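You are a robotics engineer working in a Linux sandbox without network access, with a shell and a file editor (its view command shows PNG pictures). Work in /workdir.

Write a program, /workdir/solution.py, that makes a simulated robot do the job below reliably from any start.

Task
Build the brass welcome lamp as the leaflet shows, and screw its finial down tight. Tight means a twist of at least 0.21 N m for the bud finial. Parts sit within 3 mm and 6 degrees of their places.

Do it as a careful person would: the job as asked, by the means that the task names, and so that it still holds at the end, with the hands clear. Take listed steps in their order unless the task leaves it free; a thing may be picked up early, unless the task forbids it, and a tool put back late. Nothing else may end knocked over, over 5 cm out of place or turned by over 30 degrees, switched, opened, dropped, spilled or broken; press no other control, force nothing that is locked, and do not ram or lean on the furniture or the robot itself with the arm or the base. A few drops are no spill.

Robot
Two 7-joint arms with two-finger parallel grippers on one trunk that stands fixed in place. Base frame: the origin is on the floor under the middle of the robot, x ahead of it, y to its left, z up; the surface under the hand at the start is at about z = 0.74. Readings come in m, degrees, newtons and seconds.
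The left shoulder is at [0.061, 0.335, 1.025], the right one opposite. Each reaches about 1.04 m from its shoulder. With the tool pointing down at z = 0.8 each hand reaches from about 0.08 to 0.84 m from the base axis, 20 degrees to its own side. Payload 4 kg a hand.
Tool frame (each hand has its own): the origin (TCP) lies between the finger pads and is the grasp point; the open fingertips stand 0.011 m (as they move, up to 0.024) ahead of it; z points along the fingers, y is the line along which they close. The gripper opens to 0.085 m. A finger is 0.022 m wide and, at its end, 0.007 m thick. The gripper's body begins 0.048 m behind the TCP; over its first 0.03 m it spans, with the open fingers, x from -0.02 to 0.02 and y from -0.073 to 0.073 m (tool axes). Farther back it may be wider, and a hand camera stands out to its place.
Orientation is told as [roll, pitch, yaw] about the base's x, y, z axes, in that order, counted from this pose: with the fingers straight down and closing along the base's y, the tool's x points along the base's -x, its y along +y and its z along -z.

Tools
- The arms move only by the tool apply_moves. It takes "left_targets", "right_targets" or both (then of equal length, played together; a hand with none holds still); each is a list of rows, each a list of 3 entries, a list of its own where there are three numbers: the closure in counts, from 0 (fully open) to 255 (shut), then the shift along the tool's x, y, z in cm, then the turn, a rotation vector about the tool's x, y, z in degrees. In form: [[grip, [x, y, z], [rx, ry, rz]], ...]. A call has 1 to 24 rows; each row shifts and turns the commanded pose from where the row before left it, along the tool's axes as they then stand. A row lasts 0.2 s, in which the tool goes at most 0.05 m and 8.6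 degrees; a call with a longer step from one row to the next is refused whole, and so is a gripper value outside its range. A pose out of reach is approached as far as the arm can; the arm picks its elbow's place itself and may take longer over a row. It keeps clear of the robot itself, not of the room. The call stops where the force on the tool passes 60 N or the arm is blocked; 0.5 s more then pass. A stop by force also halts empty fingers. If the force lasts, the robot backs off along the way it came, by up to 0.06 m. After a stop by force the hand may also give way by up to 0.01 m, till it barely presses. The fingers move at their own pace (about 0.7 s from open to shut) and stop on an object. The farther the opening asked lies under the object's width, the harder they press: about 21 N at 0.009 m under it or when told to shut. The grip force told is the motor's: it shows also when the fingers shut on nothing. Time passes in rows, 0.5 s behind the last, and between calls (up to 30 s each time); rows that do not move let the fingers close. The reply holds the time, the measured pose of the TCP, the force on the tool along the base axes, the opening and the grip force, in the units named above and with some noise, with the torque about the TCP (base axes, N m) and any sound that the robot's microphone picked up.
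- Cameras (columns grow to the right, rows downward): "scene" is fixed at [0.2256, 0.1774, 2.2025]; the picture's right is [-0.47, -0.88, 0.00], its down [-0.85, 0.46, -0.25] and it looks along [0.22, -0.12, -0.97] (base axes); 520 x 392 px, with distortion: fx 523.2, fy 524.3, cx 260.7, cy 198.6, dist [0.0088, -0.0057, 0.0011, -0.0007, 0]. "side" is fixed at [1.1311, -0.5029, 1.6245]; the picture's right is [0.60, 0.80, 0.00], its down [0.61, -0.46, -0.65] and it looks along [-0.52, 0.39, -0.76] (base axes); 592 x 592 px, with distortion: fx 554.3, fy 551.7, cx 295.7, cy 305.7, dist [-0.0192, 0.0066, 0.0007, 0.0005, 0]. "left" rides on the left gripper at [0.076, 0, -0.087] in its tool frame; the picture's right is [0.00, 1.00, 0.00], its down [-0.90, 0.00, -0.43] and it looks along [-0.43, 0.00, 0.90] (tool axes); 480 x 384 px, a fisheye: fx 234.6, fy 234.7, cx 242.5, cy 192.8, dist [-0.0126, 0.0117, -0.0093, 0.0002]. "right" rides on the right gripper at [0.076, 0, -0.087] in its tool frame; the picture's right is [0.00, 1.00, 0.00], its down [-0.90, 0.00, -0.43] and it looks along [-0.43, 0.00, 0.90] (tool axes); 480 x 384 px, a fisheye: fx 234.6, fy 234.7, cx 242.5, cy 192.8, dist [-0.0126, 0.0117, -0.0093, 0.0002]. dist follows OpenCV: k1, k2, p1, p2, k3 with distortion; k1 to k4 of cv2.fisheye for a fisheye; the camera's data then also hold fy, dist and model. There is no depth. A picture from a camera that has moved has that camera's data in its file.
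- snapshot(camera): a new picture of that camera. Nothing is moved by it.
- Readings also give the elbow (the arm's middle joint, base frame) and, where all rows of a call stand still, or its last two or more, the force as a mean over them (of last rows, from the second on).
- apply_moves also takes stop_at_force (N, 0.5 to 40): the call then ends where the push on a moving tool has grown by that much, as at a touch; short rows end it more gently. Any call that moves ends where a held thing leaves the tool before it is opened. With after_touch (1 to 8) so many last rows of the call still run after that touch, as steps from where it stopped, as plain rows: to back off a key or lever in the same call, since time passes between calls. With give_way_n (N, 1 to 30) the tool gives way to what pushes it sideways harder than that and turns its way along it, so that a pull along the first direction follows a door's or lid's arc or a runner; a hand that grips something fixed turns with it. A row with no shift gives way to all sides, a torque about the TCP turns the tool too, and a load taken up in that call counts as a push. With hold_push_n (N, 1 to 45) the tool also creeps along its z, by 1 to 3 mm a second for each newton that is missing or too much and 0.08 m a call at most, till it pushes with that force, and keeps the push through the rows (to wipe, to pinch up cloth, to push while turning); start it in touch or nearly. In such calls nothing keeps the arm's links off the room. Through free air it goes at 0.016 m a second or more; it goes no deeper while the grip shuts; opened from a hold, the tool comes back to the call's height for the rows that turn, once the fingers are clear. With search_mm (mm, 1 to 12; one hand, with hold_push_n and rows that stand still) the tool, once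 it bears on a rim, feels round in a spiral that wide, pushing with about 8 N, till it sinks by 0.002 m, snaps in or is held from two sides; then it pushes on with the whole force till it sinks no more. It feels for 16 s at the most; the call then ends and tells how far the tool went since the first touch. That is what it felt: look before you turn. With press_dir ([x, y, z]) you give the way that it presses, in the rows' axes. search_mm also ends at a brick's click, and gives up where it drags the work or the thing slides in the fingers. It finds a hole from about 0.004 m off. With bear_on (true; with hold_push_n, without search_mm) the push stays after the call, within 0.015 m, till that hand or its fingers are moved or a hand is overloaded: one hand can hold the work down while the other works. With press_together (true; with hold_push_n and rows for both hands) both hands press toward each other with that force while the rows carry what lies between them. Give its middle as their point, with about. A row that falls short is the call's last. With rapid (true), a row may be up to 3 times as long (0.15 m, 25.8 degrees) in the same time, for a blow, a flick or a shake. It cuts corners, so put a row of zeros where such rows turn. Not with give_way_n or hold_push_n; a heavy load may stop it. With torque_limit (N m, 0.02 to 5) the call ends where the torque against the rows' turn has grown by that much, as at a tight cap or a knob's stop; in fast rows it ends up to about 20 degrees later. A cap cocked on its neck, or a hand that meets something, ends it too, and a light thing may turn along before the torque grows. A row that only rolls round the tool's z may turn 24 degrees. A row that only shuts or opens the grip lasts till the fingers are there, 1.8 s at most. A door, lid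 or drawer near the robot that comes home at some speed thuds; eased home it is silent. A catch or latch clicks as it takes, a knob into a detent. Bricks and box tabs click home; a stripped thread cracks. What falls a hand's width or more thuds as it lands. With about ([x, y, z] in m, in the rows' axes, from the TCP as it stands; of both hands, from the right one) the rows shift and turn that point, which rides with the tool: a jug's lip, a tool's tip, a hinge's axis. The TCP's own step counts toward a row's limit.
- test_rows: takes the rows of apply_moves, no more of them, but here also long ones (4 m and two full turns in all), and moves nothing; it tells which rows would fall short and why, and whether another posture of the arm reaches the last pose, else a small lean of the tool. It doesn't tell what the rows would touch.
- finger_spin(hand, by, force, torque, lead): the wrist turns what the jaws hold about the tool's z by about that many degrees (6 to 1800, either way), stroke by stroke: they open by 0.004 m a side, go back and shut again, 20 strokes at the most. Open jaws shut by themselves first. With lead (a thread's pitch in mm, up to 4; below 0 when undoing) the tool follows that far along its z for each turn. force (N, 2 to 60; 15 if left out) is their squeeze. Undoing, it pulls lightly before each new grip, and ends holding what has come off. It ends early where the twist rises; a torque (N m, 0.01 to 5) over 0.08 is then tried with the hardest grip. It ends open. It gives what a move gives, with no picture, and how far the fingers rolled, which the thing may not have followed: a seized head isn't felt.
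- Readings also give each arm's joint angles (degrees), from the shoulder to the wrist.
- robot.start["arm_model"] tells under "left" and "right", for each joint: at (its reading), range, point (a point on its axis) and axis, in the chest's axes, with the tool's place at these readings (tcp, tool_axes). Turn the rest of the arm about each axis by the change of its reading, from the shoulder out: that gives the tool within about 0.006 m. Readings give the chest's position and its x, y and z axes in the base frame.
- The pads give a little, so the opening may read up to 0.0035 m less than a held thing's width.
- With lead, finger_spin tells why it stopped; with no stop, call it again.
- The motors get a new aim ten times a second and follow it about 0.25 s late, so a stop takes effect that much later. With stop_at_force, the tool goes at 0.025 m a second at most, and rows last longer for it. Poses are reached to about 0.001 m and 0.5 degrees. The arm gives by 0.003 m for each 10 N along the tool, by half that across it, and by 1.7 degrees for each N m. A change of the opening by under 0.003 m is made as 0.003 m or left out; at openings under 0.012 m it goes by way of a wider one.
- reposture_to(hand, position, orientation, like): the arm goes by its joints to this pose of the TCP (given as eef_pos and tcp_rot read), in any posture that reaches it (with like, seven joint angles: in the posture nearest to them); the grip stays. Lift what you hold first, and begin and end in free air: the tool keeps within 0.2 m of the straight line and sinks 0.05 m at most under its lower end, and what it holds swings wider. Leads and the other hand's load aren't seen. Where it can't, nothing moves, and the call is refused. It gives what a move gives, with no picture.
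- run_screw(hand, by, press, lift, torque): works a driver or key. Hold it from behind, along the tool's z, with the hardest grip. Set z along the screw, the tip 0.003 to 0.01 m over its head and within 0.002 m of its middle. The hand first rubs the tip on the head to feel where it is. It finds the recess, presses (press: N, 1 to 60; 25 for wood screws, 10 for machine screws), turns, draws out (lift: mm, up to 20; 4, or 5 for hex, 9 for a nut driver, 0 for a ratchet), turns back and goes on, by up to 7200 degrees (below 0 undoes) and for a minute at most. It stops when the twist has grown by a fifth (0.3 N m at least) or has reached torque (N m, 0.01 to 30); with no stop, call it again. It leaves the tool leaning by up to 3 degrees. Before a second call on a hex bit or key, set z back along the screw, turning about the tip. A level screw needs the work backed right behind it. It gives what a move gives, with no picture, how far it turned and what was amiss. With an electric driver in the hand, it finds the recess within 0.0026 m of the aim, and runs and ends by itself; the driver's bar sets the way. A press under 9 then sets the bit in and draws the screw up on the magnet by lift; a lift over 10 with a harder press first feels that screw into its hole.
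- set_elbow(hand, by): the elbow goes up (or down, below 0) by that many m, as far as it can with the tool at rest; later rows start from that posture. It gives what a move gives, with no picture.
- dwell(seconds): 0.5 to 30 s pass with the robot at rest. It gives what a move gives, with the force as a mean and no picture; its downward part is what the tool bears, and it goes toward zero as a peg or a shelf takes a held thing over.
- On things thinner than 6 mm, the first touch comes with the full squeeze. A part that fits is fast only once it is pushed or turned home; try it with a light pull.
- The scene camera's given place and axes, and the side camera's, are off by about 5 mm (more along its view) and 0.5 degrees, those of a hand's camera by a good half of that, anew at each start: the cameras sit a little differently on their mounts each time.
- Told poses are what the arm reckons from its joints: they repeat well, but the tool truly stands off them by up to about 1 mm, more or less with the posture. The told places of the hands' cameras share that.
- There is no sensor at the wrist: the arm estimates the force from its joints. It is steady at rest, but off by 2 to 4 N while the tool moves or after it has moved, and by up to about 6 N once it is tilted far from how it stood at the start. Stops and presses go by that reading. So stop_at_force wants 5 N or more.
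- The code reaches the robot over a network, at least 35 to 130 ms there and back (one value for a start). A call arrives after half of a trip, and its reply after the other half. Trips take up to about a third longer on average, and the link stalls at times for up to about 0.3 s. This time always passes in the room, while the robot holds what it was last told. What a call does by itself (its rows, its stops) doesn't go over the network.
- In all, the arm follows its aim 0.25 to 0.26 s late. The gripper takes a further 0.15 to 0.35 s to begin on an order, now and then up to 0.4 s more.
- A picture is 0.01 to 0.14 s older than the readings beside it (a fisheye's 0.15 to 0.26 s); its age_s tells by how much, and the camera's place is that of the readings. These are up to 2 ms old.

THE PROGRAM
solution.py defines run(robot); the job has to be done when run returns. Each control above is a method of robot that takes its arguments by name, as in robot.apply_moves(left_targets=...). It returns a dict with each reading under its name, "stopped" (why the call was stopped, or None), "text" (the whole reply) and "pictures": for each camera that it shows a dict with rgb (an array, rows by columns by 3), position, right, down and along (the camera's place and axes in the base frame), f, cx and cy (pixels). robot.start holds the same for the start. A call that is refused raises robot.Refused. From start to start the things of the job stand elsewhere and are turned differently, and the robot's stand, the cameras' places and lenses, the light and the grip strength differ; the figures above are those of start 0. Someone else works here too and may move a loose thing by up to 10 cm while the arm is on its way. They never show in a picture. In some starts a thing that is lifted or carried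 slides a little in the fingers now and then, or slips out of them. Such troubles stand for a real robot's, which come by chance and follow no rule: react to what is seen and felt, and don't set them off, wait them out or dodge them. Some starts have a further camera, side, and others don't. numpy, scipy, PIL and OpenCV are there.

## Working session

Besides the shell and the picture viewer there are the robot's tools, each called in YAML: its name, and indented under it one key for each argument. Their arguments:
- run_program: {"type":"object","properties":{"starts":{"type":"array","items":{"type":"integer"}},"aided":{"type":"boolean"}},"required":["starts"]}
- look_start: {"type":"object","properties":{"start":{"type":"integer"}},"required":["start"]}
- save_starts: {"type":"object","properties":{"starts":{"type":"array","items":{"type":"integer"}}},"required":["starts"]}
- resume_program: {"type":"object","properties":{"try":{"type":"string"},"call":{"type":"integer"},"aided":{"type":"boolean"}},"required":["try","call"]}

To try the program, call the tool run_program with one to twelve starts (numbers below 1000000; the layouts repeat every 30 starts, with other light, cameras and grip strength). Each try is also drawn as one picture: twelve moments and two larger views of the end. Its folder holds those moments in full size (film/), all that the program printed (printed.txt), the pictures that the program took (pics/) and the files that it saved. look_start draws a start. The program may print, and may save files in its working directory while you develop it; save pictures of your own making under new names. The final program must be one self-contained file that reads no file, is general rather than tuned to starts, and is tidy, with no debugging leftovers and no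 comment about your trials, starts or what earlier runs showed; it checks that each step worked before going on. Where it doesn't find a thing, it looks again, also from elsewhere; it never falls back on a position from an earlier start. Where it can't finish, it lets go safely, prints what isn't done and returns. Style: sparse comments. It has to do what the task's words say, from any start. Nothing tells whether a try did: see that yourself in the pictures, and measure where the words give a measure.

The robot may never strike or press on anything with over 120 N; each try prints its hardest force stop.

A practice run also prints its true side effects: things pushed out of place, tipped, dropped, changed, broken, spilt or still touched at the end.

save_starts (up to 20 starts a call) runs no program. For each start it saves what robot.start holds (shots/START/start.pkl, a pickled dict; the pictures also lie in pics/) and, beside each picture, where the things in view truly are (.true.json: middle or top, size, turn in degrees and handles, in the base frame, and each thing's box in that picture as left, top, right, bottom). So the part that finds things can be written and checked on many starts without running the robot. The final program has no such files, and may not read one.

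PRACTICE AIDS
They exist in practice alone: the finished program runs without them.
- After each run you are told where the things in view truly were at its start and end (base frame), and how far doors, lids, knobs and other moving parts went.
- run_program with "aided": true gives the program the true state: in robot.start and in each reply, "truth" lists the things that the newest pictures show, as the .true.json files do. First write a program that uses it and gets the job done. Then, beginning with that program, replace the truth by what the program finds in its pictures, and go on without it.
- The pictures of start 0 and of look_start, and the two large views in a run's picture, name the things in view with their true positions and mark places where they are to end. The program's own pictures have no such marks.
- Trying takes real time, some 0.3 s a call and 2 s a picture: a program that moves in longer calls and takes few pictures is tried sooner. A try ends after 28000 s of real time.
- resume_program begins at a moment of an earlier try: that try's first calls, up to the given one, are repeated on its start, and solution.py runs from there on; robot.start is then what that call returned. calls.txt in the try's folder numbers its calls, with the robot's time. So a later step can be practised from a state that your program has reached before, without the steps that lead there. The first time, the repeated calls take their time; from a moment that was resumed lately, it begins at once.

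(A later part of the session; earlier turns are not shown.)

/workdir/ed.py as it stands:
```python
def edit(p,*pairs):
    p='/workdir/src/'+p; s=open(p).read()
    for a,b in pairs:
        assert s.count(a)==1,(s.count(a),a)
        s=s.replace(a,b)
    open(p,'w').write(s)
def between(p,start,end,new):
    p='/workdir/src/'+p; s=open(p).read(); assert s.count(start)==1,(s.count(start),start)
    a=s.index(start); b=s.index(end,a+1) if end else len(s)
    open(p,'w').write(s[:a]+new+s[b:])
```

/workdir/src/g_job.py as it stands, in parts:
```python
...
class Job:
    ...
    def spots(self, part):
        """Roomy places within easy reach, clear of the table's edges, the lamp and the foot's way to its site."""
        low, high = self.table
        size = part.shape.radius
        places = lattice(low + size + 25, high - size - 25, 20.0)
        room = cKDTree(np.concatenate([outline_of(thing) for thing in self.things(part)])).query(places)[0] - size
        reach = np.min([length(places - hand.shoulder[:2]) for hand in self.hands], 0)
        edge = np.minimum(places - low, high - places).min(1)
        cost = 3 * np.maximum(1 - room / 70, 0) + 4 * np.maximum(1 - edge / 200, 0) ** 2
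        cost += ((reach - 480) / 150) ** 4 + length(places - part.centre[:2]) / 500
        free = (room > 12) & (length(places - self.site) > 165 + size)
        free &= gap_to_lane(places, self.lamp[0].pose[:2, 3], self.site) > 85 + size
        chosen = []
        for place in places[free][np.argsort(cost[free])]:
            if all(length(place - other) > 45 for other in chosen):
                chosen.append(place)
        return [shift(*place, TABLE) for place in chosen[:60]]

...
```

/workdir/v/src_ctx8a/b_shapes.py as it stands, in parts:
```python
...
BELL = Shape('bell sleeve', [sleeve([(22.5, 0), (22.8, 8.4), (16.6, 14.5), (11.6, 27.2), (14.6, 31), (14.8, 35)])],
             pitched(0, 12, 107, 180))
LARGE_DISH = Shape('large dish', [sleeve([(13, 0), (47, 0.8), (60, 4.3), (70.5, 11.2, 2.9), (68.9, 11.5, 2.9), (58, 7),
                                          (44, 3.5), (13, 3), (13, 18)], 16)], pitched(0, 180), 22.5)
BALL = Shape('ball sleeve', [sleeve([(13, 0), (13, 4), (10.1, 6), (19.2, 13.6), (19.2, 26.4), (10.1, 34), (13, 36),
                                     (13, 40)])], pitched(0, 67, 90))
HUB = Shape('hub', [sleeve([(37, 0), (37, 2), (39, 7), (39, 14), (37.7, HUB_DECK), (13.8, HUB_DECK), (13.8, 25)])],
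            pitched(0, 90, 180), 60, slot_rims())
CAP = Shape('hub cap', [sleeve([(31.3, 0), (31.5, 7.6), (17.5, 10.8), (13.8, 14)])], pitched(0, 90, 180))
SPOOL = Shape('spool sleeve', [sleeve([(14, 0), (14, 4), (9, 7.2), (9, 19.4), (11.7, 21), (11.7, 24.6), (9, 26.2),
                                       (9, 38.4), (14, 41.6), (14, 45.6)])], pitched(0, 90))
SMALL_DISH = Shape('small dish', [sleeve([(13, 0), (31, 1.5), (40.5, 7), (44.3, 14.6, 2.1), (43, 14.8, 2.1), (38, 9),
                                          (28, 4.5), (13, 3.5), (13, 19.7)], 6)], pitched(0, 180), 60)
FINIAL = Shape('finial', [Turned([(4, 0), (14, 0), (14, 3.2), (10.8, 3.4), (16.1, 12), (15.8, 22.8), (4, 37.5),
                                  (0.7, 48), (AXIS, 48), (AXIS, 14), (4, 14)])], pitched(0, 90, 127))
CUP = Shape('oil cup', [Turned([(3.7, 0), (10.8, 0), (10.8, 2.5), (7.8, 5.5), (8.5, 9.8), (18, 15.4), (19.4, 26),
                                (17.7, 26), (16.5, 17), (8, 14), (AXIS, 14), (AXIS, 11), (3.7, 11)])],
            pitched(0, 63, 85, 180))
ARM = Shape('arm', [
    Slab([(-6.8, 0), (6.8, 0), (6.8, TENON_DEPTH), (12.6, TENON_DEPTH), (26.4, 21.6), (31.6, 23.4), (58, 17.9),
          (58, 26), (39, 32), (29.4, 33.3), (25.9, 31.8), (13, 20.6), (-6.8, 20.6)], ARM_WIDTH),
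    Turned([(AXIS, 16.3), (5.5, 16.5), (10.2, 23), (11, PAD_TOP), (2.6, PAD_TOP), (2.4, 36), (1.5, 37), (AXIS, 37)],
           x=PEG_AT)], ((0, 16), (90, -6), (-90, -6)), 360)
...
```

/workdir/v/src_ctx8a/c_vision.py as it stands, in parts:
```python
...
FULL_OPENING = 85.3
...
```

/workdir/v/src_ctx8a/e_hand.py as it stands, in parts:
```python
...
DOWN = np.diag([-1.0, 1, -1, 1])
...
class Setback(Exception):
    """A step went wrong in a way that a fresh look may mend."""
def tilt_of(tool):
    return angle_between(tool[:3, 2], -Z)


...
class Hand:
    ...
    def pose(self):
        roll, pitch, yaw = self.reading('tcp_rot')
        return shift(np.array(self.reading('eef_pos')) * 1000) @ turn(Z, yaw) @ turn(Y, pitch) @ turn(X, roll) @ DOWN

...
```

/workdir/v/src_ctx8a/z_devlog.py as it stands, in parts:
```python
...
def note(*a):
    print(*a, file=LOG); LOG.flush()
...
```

```bash
cd /workdir && python3 - <<'E'
from ed import *
edit('g_job.py',('4 * np.maximum(1 - edge / 200, 0) ** 2','6 * np.maximum(1 - edge / 200, 0) ** 2'))
E
cat > drops.py <<'E'

# practice only: lets parts fall during the carry, to exercise the recoveries
MAX_SETBACKS = 60
_send, _advance, RNG, DROPS, STUCK = Hand.send, Job.advance, [None], collections.Counter(), [0]
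CHANCE = {BELL: 0.7, LARGE_DISH: 0.7, BALL: 0.6, HUB: 0.7, CAP: 0.7, SPOOL: 0.6, SMALL_DISH: 0.8, FINIAL: 0.6, ARM: 0.3, CUP: 0.35}
def send(self, poses, **options):
    if RNG[0] is None: RNG[0] = np.random.default_rng(int(abs(self.pose[:3, 3]).sum() * 1000))
    held = self.held
    if held and not hasattr(held, 'fuse'):
        held.fuse = int(RNG[0].integers(4, 19)) if RNG[0].random() < CHANCE[held.shape] / (1 + DROPS[held.shape] * (2 if held.shape not in (ARM, CUP) else 0.2)) and self.way_out is not None else 10 ** 6
    if held and options: held.fuse = 10 ** 6
    if held and len(poses) > 1:
        if len(poses) > held.fuse:
            n = held.fuse
            if n: _send(self, poses[:n])
            DROPS[held.shape] += 1; note('DROP', held.shape.name, (self.pose @ held.pose)[:3, 3], 'tilt', round(tilt_of(self.pose @ held.pose @ DOWN)))
            self.asked, self.held = min(self.opening + 12, FULL_OPENING), None
            _send(self, poses[n:n + 3])
            raise Setback('dropped on purpose')
        held.fuse -= len(poses)
    return _send(self, poses, **options)
def advance(self):
    if self.unsure:
        STUCK[0] += 1
        if STUCK[0] > 7: raise KeyboardInterrupt
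    n = len(self.lamp); _advance(self)
    if len(self.lamp) > n: STUCK[0] = 0
Hand.send, Job.advance, _run = send, advance, run
def run(robot):
    try: _run(robot)
    except KeyboardInterrupt: print('stuck')
    print('drops', {s.name: n for s, n in DROPS.items()})
E
python3 build.py drops.py
```

```text
2172 lines
```

run_program:
  starts: [58,59,60,61,62,63]
  aided: true

```text
start 58: the program ran to its end; ended at 2534 s after 1628 calls; force stops 0; side effects: none; picture: runs/035_start58/film.png
truly, at the start (base frame, m): lamp foot middle [0.486, 0.11, 0.858], turned -132.0 degrees; bell sleeve middle [0.69, 0.098, 0.758], turned -34.0 degrees; large drip dish middle [0.68, 0.224, 0.749], turned -96.0 degrees; ball sleeve middle [0.352, 0.098, 0.76], turned 109.0 degrees; arm hub middle [0.461, 0.526, 0.752], turned 4.0 degrees; lamp arm middle [0.662, -0.055, 0.75], turned -94.0 degrees; oil cup middle [0.746, 0.007, 0.753], turned 29.0 degrees; lamp arm middle [0.417, -0.401, 0.75], turned 25.0 degrees; oil cup middle [0.396, -0.061, 0.753], turned 149.0 degrees; lamp arm middle [0.588, -0.04, 0.75], turned -8.0 degrees; oil cup middle [0.549, -0.396, 0.753], turned 157.0 degrees; lamp arm middle [0.596, -0.216, 0.75], turned -43.0 degrees; oil cup middle [0.837, -0.242, 0.753], turned -146.0 degrees; lamp arm middle [0.72, -0.11, 0.75], turned 103.0 degrees; oil cup middle [0.677, -0.259, 0.753], turned -175.0 degrees; lamp arm middle [0.384, -0.21, 0.75], turned -95.0 degrees
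truly, at the end (base frame, m): lamp foot middle [0.486, 0.11, 0.858], turned -132.0 degrees; bell sleeve middle [0.485, 0.11, 0.785], turned -48.0 degrees; large drip dish middle [0.486, 0.11, 0.812], turned -123.0 degrees; ball sleeve middle [0.485, 0.11, 0.841], turned 66.0 degrees; arm hub middle [0.486, 0.109, 0.873], turned 119.0 degrees; lamp arm middle [0.457, 0.161, 0.882], turned 119.0 degrees; oil cup middle [0.746, 0.007, 0.753], turned 29.0 degrees; lamp arm middle [0.426, 0.11, 0.882], turned 179.0 degrees; oil cup middle [0.396, -0.061, 0.753], turned 149.0 degrees; lamp arm middle [0.594, -0.027, 0.748], turned -22.0 degrees; oil cup middle [0.549, -0.396, 0.753], turned 157.0 degrees; lamp arm middle [0.572, -0.029, 0.75], turned 129.0 degrees; oil cup middle [0.837, -0.242, 0.753], turned -146.0 degrees; lamp arm middle [0.455, 0.058, 0.882], turned -121.0 degrees; oil cup middle [0.677, -0.259, 0.753], turned -175.0 degrees; lamp arm middle [0.515, 0.057, 0.882], turned -61.0 degrees
Stopped: the arm lies where neither hand can take it
Not done: arm: 2 not on the lamp; hub cap: 1 not on the lamp; spool sleeve: 1 not on the lamp; small dish: 1 not on the lamp; finial: 1 not on the lamp; oil cup: 6 not on the lamp; finial: not tight
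drops {'large dish': 1, 'ball sleeve': 2, 'arm': 2}

start 59: the program ran to its end; ended at 2426 s after 1560 calls; force stops 0; side effects: wl arm2 on the floor; wl hub was dropped, not set down; wl arm2 was dropped, not set down; picture: runs/035_start59/film.png
truly, at the start (base frame, m): lamp foot middle [0.744, -0.004, 0.858], turned 130.0 degrees; bell sleeve middle [0.544, 0.175, 0.758], turned -4.0 degrees; large drip dish middle [0.773, 0.201, 0.749], turned -86.0 degrees; ball sleeve middle [0.493, 0.246, 0.76], turned 106.0 degrees; arm hub middle [0.65, 0.454, 0.752], turned -49.0 degrees; lamp arm middle [0.467, -0.19, 0.75], turned -40.0 degrees; oil cup middle [0.742, -0.219, 0.753], turned -113.0 degrees; lamp arm middle [0.545, -0.466, 0.75], turned 106.0 degrees; oil cup middle [0.494, -0.274, 0.753], turned 19.0 degrees; lamp arm middle [0.489, -0.387, 0.75], turned 0.0 degrees; oil cup middle [0.832, -0.155, 0.753], turned -52.0 degrees; lamp arm middle [0.476, -0.014, 0.75], turned -132.0 degrees; oil cup middle [0.626, 0.151, 0.753], turned -109.0 degrees; lamp arm middle [0.48, -0.099, 0.75], turned -10.0 degrees; oil cup middle [0.578, -0.094, 0.753], turned -97.0 degrees; lamp arm middle [0.722, -0.444, 0.75], turned -131.0 degrees
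truly, at the end (base frame, m): lamp foot middle [0.523, 0.051, 0.858], turned 129.0 degrees; bell sleeve middle [0.523, 0.05, 0.785], turned -1.0 degrees; large drip dish middle [0.523, 0.05, 0.812], turned -90.0 degrees; ball sleeve middle [0.523, 0.05, 0.841], turned 117.0 degrees; arm hub middle [0.523, 0.05, 0.873], turned -61.0 degrees; lamp arm middle [0.494, 0.102, 0.882], turned 119.0 degrees; oil cup middle [0.742, -0.219, 0.753], turned -113.0 degrees; lamp arm middle [0.553, 0.101, 0.882], turned 59.0 degrees; oil cup middle [0.494, -0.274, 0.753], turned 19.0 degrees; lamp arm middle [0.227, -0.794, 0.008], turned -17.0 degrees; oil cup middle [0.832, -0.155, 0.753], turned -52.0 degrees; lamp arm middle [0.463, 0.051, 0.882], turned 179.0 degrees; oil cup middle [0.626, 0.151, 0.753], turned -109.0 degrees; lamp arm middle [0.493, -0.001, 0.882], turned -121.0 degrees; oil cup middle [0.578, -0.094, 0.753], turned -97.0 degrees; lamp arm middle [0.582, 0.049, 0.882], turned -1.0 degrees
stuck
drops {'bell sleeve': 1, 'large dish': 1, 'ball sleeve': 1, 'hub': 2, 'arm': 1}

start 60: the program ran to its end; ended at 1837 s after 1182 calls; force stops 0; side effects: none; picture: runs/035_start60/film.png
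truly, at the start (base frame, m): lamp foot middle [0.683, -0.118, 0.858], turned 89.0 degrees; bell sleeve middle [0.716, 0.008, 0.758], turned 82.0 degrees; large drip dish middle [0.654, 0.178, 0.749], turned -70.0 degrees; ball sleeve middle [0.564, -0.039, 0.76], turned -37.0 degrees; arm hub middle [0.559, 0.363, 0.752], turned -52.0 degrees; lamp arm middle [0.447, -0.259, 0.75], turned 179.0 degrees; oil cup middle [0.798, 0.048, 0.753], turned -26.0 degrees; lamp arm middle [0.69, -0.394, 0.75], turned -22.0 degrees; oil cup middle [0.637, -0.233, 0.753], turned 130.0 degrees; lamp arm middle [0.439, -0.356, 0.75], turned 125.0 degrees; oil cup middle [0.646, -0.311, 0.753], turned -49.0 degrees; lamp arm middle [0.55, -0.517, 0.75], turned -101.0 degrees; oil cup middle [0.72, -0.308, 0.753], turned -68.0 degrees; lamp arm middle [0.539, -0.322, 0.756], turned -77.0 degrees; oil cup middle [0.795, -0.256, 0.753], turned 114.0 degrees; lamp arm middle [0.707, -0.539, 0.75], turned 78.0 degrees
truly, at the end (base frame, m): lamp foot middle [0.582, -0.014, 0.858], turned 105.0 degrees; bell sleeve middle [0.583, -0.014, 0.785], turned 92.0 degrees; large drip dish middle [0.582, -0.015, 0.812], turned -67.0 degrees; ball sleeve middle [0.582, -0.014, 0.841], turned -98.0 degrees; arm hub middle [0.582, -0.015, 0.873], turned -78.0 degrees; lamp arm middle [0.569, 0.043, 0.882], turned 102.0 degrees; oil cup middle [0.798, 0.048, 0.753], turned -26.0 degrees; lamp arm middle [0.69, -0.394, 0.75], turned -22.0 degrees; oil cup middle [0.637, -0.233, 0.753], turned 130.0 degrees; lamp arm middle [0.439, -0.356, 0.75], turned 125.0 degrees; oil cup middle [0.646, -0.311, 0.753], turned -49.0 degrees; lamp arm middle [0.626, 0.025, 0.882], turned 42.0 degrees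; oil cup middle [0.72, -0.308, 0.753], turned -68.0 degrees; lamp arm middle [0.539, -0.322, 0.756], turned -77.0 degrees; oil cup middle [0.795, -0.256, 0.753], turned 114.0 degrees; lamp arm middle [0.709, -0.62, 0.735], turned 93.0 degrees
stuck
drops {'bell sleeve': 1, 'hub': 1, 'arm': 1}

start 61: the program ran to its end; ended at 2281 s after 1434 calls; force stops 0; side effects: wl arm5 was dropped, not set down; wl arm2 was dropped, not set down; wl ball was dropped, not set down; picture: runs/035_start61/film.png
truly, at the start (base frame, m): lamp foot middle [0.602, -0.087, 0.858], turned -92.0 degrees; bell sleeve middle [0.732, -0.064, 0.758], turned -125.0 degrees; large drip dish middle [0.672, 0.1, 0.749], turned -80.0 degrees; ball sleeve middle [0.435, 0.312, 0.76], turned -81.0 degrees; arm hub middle [0.537, 0.307, 0.752], turned -129.0 degrees; lamp arm middle [0.453, -0.174, 0.75], turned 43.0 degrees; oil cup middle [0.552, -0.217, 0.753], turned -64.0 degrees; lamp arm middle [0.371, -0.26, 0.75], turned 65.0 degrees; oil cup middle [0.691, -0.323, 0.753], turned 161.0 degrees; lamp arm middle [0.528, -0.365, 0.765], turned -3.0 degrees; oil cup middle [0.649, -0.519, 0.753], turned -7.0 degrees; lamp arm middle [0.398, -0.5, 0.75], turned -64.0 degrees; oil cup middle [0.76, -0.224, 0.753], turned -40.0 degrees; lamp arm middle [0.556, -0.44, 0.761], turned 171.0 degrees; oil cup middle [0.737, -0.453, 0.753], turned 176.0 degrees; lamp arm middle [0.399, -0.366, 0.75], turned -140.0 degrees
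truly, at the end (base frame, m): lamp foot middle [0.566, -0.041, 0.858], turned -84.0 degrees; bell sleeve middle [0.566, -0.04, 0.785], turned -112.0 degrees; large drip dish middle [0.566, -0.042, 0.812], turned -90.0 degrees; ball sleeve middle [0.566, -0.041, 0.841], turned 82.0 degrees; arm hub middle [0.567, -0.041, 0.873], turned -136.0 degrees; lamp arm middle [0.51, -0.025, 0.882], turned 164.0 degrees; oil cup middle [0.552, -0.217, 0.753], turned -65.0 degrees; lamp arm middle [0.61, 0.0, 0.882], turned 44.0 degrees; oil cup middle [0.691, -0.323, 0.753], turned 161.0 degrees; lamp arm middle [0.58, -0.099, 0.882], turned -76.0 degrees; oil cup middle [0.649, -0.519, 0.753], turned -7.0 degrees; lamp arm middle [0.553, 0.016, 0.882], turned 104.0 degrees; oil cup middle [0.76, -0.224, 0.753], turned -40.0 degrees; lamp arm middle [0.524, -0.083, 0.882], turned -136.0 degrees; oil cup middle [0.737, -0.453, 0.753], turned 176.0 degrees; lamp arm middle [0.811, -0.042, 0.75], turned -77.0 degrees
Stopped: the arm lies where neither hand can take it
Not done: arm: 1 not on the lamp; hub cap: 1 not on the lamp; spool sleeve: 1 not on the lamp; small dish: 1 not on the lamp; finial: 1 not on the lamp; oil cup: 6 not on the lamp; finial: not tight
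drops {'bell sleeve': 1, 'large dish': 1, 'ball sleeve': 1, 'arm': 4}

start 62: the program ran to its end; ended at 3437 s after 2129 calls; force stops 0; side effects: wl finial on the floor; wl bell was dropped, not set down; wl ball was dropped, not set down; wl hub was dropped, not set down; wl arm0 was dropped, not set down; picture: runs/035_start62/film.png
truly, at the start (base frame, m): lamp foot middle [0.653, 0.005, 0.858], turned 69.0 degrees; bell sleeve middle [0.516, -0.134, 0.758], turned -76.0 degrees; large drip dish middle [0.63, 0.18, 0.749], turned -90.0 degrees; ball sleeve middle [0.444, 0.129, 0.76], turned -154.0 degrees; arm hub middle [0.522, 0.312, 0.752], turned -95.0 degrees; lamp arm middle [0.475, -0.223, 0.763], turned 104.0 degrees; oil cup middle [0.764, -0.268, 0.753], turned -135.0 degrees; lamp arm middle [0.426, -0.129, 0.75], turned -28.0 degrees; oil cup middle [0.6, -0.437, 0.753], turned -43.0 degrees; lamp arm middle [0.435, -0.462, 0.748], turned 6.0 degrees; oil cup middle [0.801, -0.34, 0.753], turned 80.0 degrees; lamp arm middle [0.383, -0.278, 0.75], turned -96.0 degrees; oil cup middle [0.489, -0.053, 0.753], turned -132.0 degrees; lamp arm middle [0.565, -0.518, 0.75], turned 168.0 degrees; oil cup middle [0.695, -0.149, 0.753], turned 6.0 degrees; lamp arm middle [0.617, -0.354, 0.75], turned 117.0 degrees
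truly, at the end (base frame, m): lamp foot middle [0.58, 0.009, 0.858], turned 66.0 degrees; bell sleeve middle [0.58, 0.01, 0.785], turned -72.0 degrees; large drip dish middle [0.581, 0.009, 0.812], turned -90.0 degrees; ball sleeve middle [0.58, 0.009, 0.841], turned 159.0 degrees; arm hub middle [0.58, 0.009, 0.873], turned -59.0 degrees; lamp arm middle [0.55, -0.111, 0.748], turned -164.0 degrees; oil cup middle [0.764, -0.268, 0.753], turned -135.0 degrees; lamp arm middle [0.609, 0.061, 0.882], turned 61.0 degrees; oil cup middle [0.6, -0.437, 0.753], turned -43.0 degrees; lamp arm middle [0.521, 0.008, 0.882], turned -179.0 degrees; oil cup middle [0.801, -0.34, 0.753], turned 80.0 degrees; lamp arm middle [0.612, -0.042, 0.882], turned -59.0 degrees; oil cup middle [0.536, 0.197, 0.753], turned -136.0 degrees; lamp arm middle [0.552, -0.044, 0.882], turned -119.0 degrees; oil cup middle [0.695, -0.149, 0.753], turned 6.0 degrees; lamp arm middle [0.549, 0.06, 0.882], turned 121.0 degrees
Stopped: the arm lies where neither hand can take it
Not done: arm: 1 not on the lamp; hub cap: 1 not on the lamp; spool sleeve: 1 not on the lamp; small dish: 1 not on the lamp; finial: 1 not on the lamp; oil cup: 6 not on the lamp; finial: not tight
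drops {'finial': 1, 'bell sleeve': 1, 'ball sleeve': 1, 'hub': 1, 'arm': 4}

start 63: the program ran to its end; ended at 3964 s after 2507 calls; force stops 0; side effects: wl arm5 was dropped, not set down; wl bell was dropped, not set down; wl drip was dropped, not set down; wl collar was dropped, not set down; wl hub was dropped, not set down; wl column was dropped, not set down; picture: runs/035_start63/film.png
truly, at the start (base frame, m): lamp foot middle [0.688, 0.062, 0.858], turned 77.0 degrees; bell sleeve middle [0.455, 0.143, 0.758], turned -111.0 degrees; large drip dish middle [0.675, 0.288, 0.749], turned 5.0 degrees; ball sleeve middle [0.512, -0.036, 0.76], turned -5.0 degrees; arm hub middle [0.515, 0.281, 0.752], turned 148.0 degrees; lamp arm middle [0.655, -0.09, 0.75], turned 27.0 degrees; oil cup middle [0.382, -0.357, 0.753], turned 120.0 degrees; lamp arm middle [0.511, 0.051, 0.75], turned 42.0 degrees; oil cup middle [0.663, -0.178, 0.753], turned 142.0 degrees; lamp arm middle [0.417, -0.018, 0.75], turned -122.0 degrees; oil cup middle [0.649, -0.291, 0.753], turned -100.0 degrees; lamp arm middle [0.542, -0.47, 0.75], turned -137.0 degrees; oil cup middle [0.739, -0.169, 0.753], turned -82.0 degrees; lamp arm middle [0.502, -0.309, 0.765], turned 2.0 degrees; oil cup middle [0.388, -0.27, 0.753], turned -33.0 degrees; lamp arm middle [0.531, -0.21, 0.761], turned -174.0 degrees
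truly, at the end (base frame, m): lamp foot middle [0.583, 0.026, 0.858], turned 75.0 degrees; bell sleeve middle [0.583, 0.026, 0.785], turned -55.0 degrees; large drip dish middle [0.582, 0.026, 0.812], turned 0.0 degrees; ball sleeve middle [0.582, 0.026, 0.841], turned -8.0 degrees; arm hub middle [0.583, 0.027, 0.873], turned 104.0 degrees; lamp arm middle [0.527, 0.043, 0.883], turned 164.0 degrees; oil cup middle [0.561, 0.112, 0.906], turned 141.0 degrees; lamp arm middle [0.626, 0.068, 0.883], turned 44.0 degrees; oil cup middle [0.668, 0.004, 0.906], turned 168.0 degrees; lamp arm middle [0.64, 0.011, 0.883], turned -15.0 degrees; oil cup middle [0.606, -0.059, 0.906], turned -147.0 degrees; lamp arm middle [0.568, 0.084, 0.883], turned 104.0 degrees; oil cup middle [0.521, -0.036, 0.906], turned -53.0 degrees; lamp arm middle [0.598, -0.031, 0.883], turned -76.0 degrees; oil cup middle [0.647, 0.088, 0.906], turned -19.0 degrees; lamp arm middle [0.541, -0.015, 0.883], turned -135.0 degrees
The lamp is built and its finial is tight.
drops {'ball sleeve': 1, 'arm': 4, 'bell sleeve': 1, 'large dish': 1, 'hub': 2, 'hub cap': 1, 'spool sleeve': 1, 'finial': 1, 'oil cup': 2}
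```

```bash
cd /workdir; for r in runs/035_*; do echo "== $r"; grep -E '^(SETBACK|DROP|SET ASIDE|HAND OVER|RESEATED|TIGHT)' $r/log.txt | grep -v 'dropped on purpose' | sed -E 's/ \(array.*//; s/ \([0-9., ]*\) / /' | cut -c1-130 | uniq -c | sed 's/^ *1 //'; done
```

```text
== runs/035_start58
SETBACK the left hand lost what it held 
DROP large dish [680.  224.4 778.2] tilt 0
SETBACK the left hand lost what it held 
DROP ball sleeve [351.8 100.2 958.3] tilt 1
SET ASIDE ball sleeve [420.7 235.9 760. ] to [616.1 246.9] right can_add tilt 67 67
DROP ball sleeve [607.1 250.9 835.5] tilt 72
SET ASIDE finial [570.3 362.8 755.7] to [680.5 144. ] left out_of_the_way tilt 91 90
DROP arm [ 557.2 -145.4  953.3] tilt 14
DROP arm [ 387.3 -175.2  773. ] tilt 16
HAND OVER [ 364.3 -186.3  748. ] left
SETBACK the left hand lost what it held 
HAND OVER [ 370.8 -158.   748. ] left
SET ASIDE arm [590.3 -23.1 748.6] to [560.5 275.8] left can_take tilt 92 90
SETBACK the fingers met something on the way to the arm 
      6 SETBACK the arm lies where neither hand can take it 
== runs/035_start59
SET ASIDE arm [474.2 -15.7 751.4] to [484.5 538. ] left can_take tilt 16 16
SET ASIDE finial [577.9 277.9 756. ] to [613.4 217. ] left can_take tilt 90 90
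SETBACK the bell sleeve has moved 
DROP bell sleeve [543.2 272.1 769.7] tilt 0
DROP large dish [772.4 200.4 777. ] tilt 0
DROP ball sleeve [493.4 245.9 771.5] tilt 0
DROP hub [649.9 455.  898.5] tilt 1
DROP hub [651.5 455.3 896.4] tilt 0
DROP arm [ 452.  -386.8 1013.3] tilt 16
SETBACK not all parts were seen 
SETBACK the arm lies where neither hand can take it 
      2 SETBACK not all parts were seen 
SETBACK the arm lies where neither hand can take it 
      2 SETBACK not all parts were seen 
SETBACK the arm lies where neither hand can take it 
SETBACK not all parts were seen 
== runs/035_start60
SET ASIDE ball sleeve [564.4 -38.8 760.2] to [510.5 250.3] left can_take tilt 0 0
DROP bell sleeve [715.8   6.2 890.5] tilt 0
DROP hub [562.3 293.1 973.2] tilt 0
DROP arm [ 699.5 -575.2  787.9] tilt 16
SETBACK the arm is not where it was expected 
SETBACK the arm has moved 
SETBACK the arm is not where it was expected 
SETBACK the arm has moved 
      4 SETBACK the fingers did not shut on the arm 
== runs/035_start61
DROP bell sleeve [731.1 -65.  778. ] tilt 0
DROP large dish [671.7  98.7 823.2] tilt 0
DROP ball sleeve [432.7 312.7 899.2] tilt 1
DROP arm [ 494.8 -363.9  876.2] tilt 1
DROP arm [ 435.4 -323.2  954.9] tilt 15
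SET ASIDE arm [ 555.5 -440.4  761. ] to [562.3 180. ] right can_add tilt 10 16
SET ASIDE arm [ 496.1 -191.5  747.9] to [566.3 198.5] left can_take tilt 90 90
HAND OVER [599.8 179.8 747.9] left
DROP arm [550.7 232.  839.4] tilt 66
SETBACK the arm is not where it was expected 
DROP arm [745.1 -88.2 954.4] tilt 16
      5 SETBACK the arm lies where neither hand can take it 
== runs/035_start62
SET ASIDE finial [443.4  24.4 756.1] to [623.  407.2] right can_take tilt 90 0
DROP finial [418.2  53.1 833.8] tilt 88
SETBACK not all parts were seen 
DROP bell sleeve [ 517.9 -135.1  845.8] tilt 0
      2 SETBACK not all parts were seen 
DROP ball sleeve [442.1 129.4 935.3] tilt 1
      2 SETBACK not all parts were seen 
DROP hub [531.7 266.8 972.7] tilt 0
      2 SETBACK not all parts were seen 
DROP arm [ 387.6 -242.7  780.2] tilt 16
SETBACK not all parts were seen 
DROP arm [ 499.4 -168.1  945.5] tilt 3
DROP arm [ 395.  -203.   802.8] tilt 16
SETBACK not all parts were seen 
HAND OVER [ 435.6 -463.3  747.9] right
DROP arm [ 400.3 -448.   830. ] tilt 90
HAND OVER [ 366.5 -418.   747.9] right
HAND OVER [ 393.  -161.1  748. ] left
SET ASIDE oil cup [488.9 -52.4 753. ] to [534.8 196.6] left out_of_the_way tilt 0 0
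SETBACK the arm lies where neither hand can take it 
SETBACK not all parts were seen 
      5 SETBACK the arm lies where neither hand can take it 
== runs/035_start63
SET ASIDE ball sleeve [512.9 -36.1 760.2] to [ 651.4 -403.1] right can_take tilt 0 0
DROP ball sleeve [521.5 -57.6 817. ] tilt 0
SET ASIDE arm [513.2  51.6 751.5] to [498.5 501.7] left can_take tilt 16 16
DROP arm [488.8 146.4 814.1] tilt 16
DROP bell sleeve [454.9 143.6 912.9] tilt 1
SETBACK the left hand lost what it held 
DROP large dish [ 675.2  288.9 1019.4] tilt 0
DROP hub [516.6 282.3 793.3] tilt 0
DROP hub [514.3 280.4 921.1] tilt 1
SET ASIDE arm [656.9 -89.4 751.6] to [575.8 284.8] left can_add tilt 16 16
DROP arm [611.9 319.9 773.4] tilt 16
SET ASIDE arm [ 530.  -210.9  762.7] to [575.8 285.6] left can_add tilt 1 16
SETBACK the left hand lost what it held 
SET ASIDE arm [ 520.5 -213.6  762.4] to [575.8 285.6] left can_add tilt 24 16
SET ASIDE arm [ 522.3 -213.8  761.6] to [575.8 285.6] left can_add tilt 22 16
DROP arm [ 559.8 -212.9 1016.9] tilt 23
HAND OVER [ 673.6 -230.   748. ] right
DROP arm [615.2 271.8 849.6] tilt 23
HAND OVER [638.8 202.4 748. ] left
DROP hub cap [399.6 468.7 943.8] tilt 1
DROP spool sleeve [528.7 383.9 887.4] tilt 0
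SET ASIDE finial [554.4 141.9 756. ] to [522.2 218.1] left can_add tilt 90 0
DROP finial [522.4 218.1 784.9] tilt 0
TIGHT True 0.3996670616512574
DROP oil cup [ 807.9 -294.   778.5] tilt 0
DROP oil cup [ 669.1 -177.6  777. ] tilt 0
```

```bash
cd /workdir; ls; wc -l src/*
```

```text
__pycache__
base.py
build.py
dev.py
devfit.py
drops.py
dump.py
ed.py
ex1.py
ex2.py
ex3.py
ex4.py
fake.py
fin.py
geo.py
leaf.py
mont.py
ortho.py
pics
rect.py
rep.py
runs
shapefit.py
shots
solution.py
src
st.py
start0
t1.py
t10.py
t11.py
t12.py
t13.py
t14.py
t15.py
t16.py
t17.py
t18.py
t19.py
t2.py
t20.py
t21.py
t22.py
t23.py
t24.py
t25.py
t26.py
t27.py
t28.py
t29.py
t3.py
t30.py
t31.py
t32.py
t33.py
t34.py
t35.py
t36.py
t37.py
t38.py
t39.py
t4.py
t40.py
t41.py
t42.py
t43.py
t5.py
t6.py
t7.py
t8.py
t9.py
truth.py
v
x1.py
xbase.py
   102 src/a_geometry.py
   179 src/b_shapes.py
   303 src/c_vision.py
   302 src/d_survey.py
   292 src/e_hand.py
   186 src/f_plan.py
   720 src/g_job.py
    50 src/z_devlog.py
  2134 total
```

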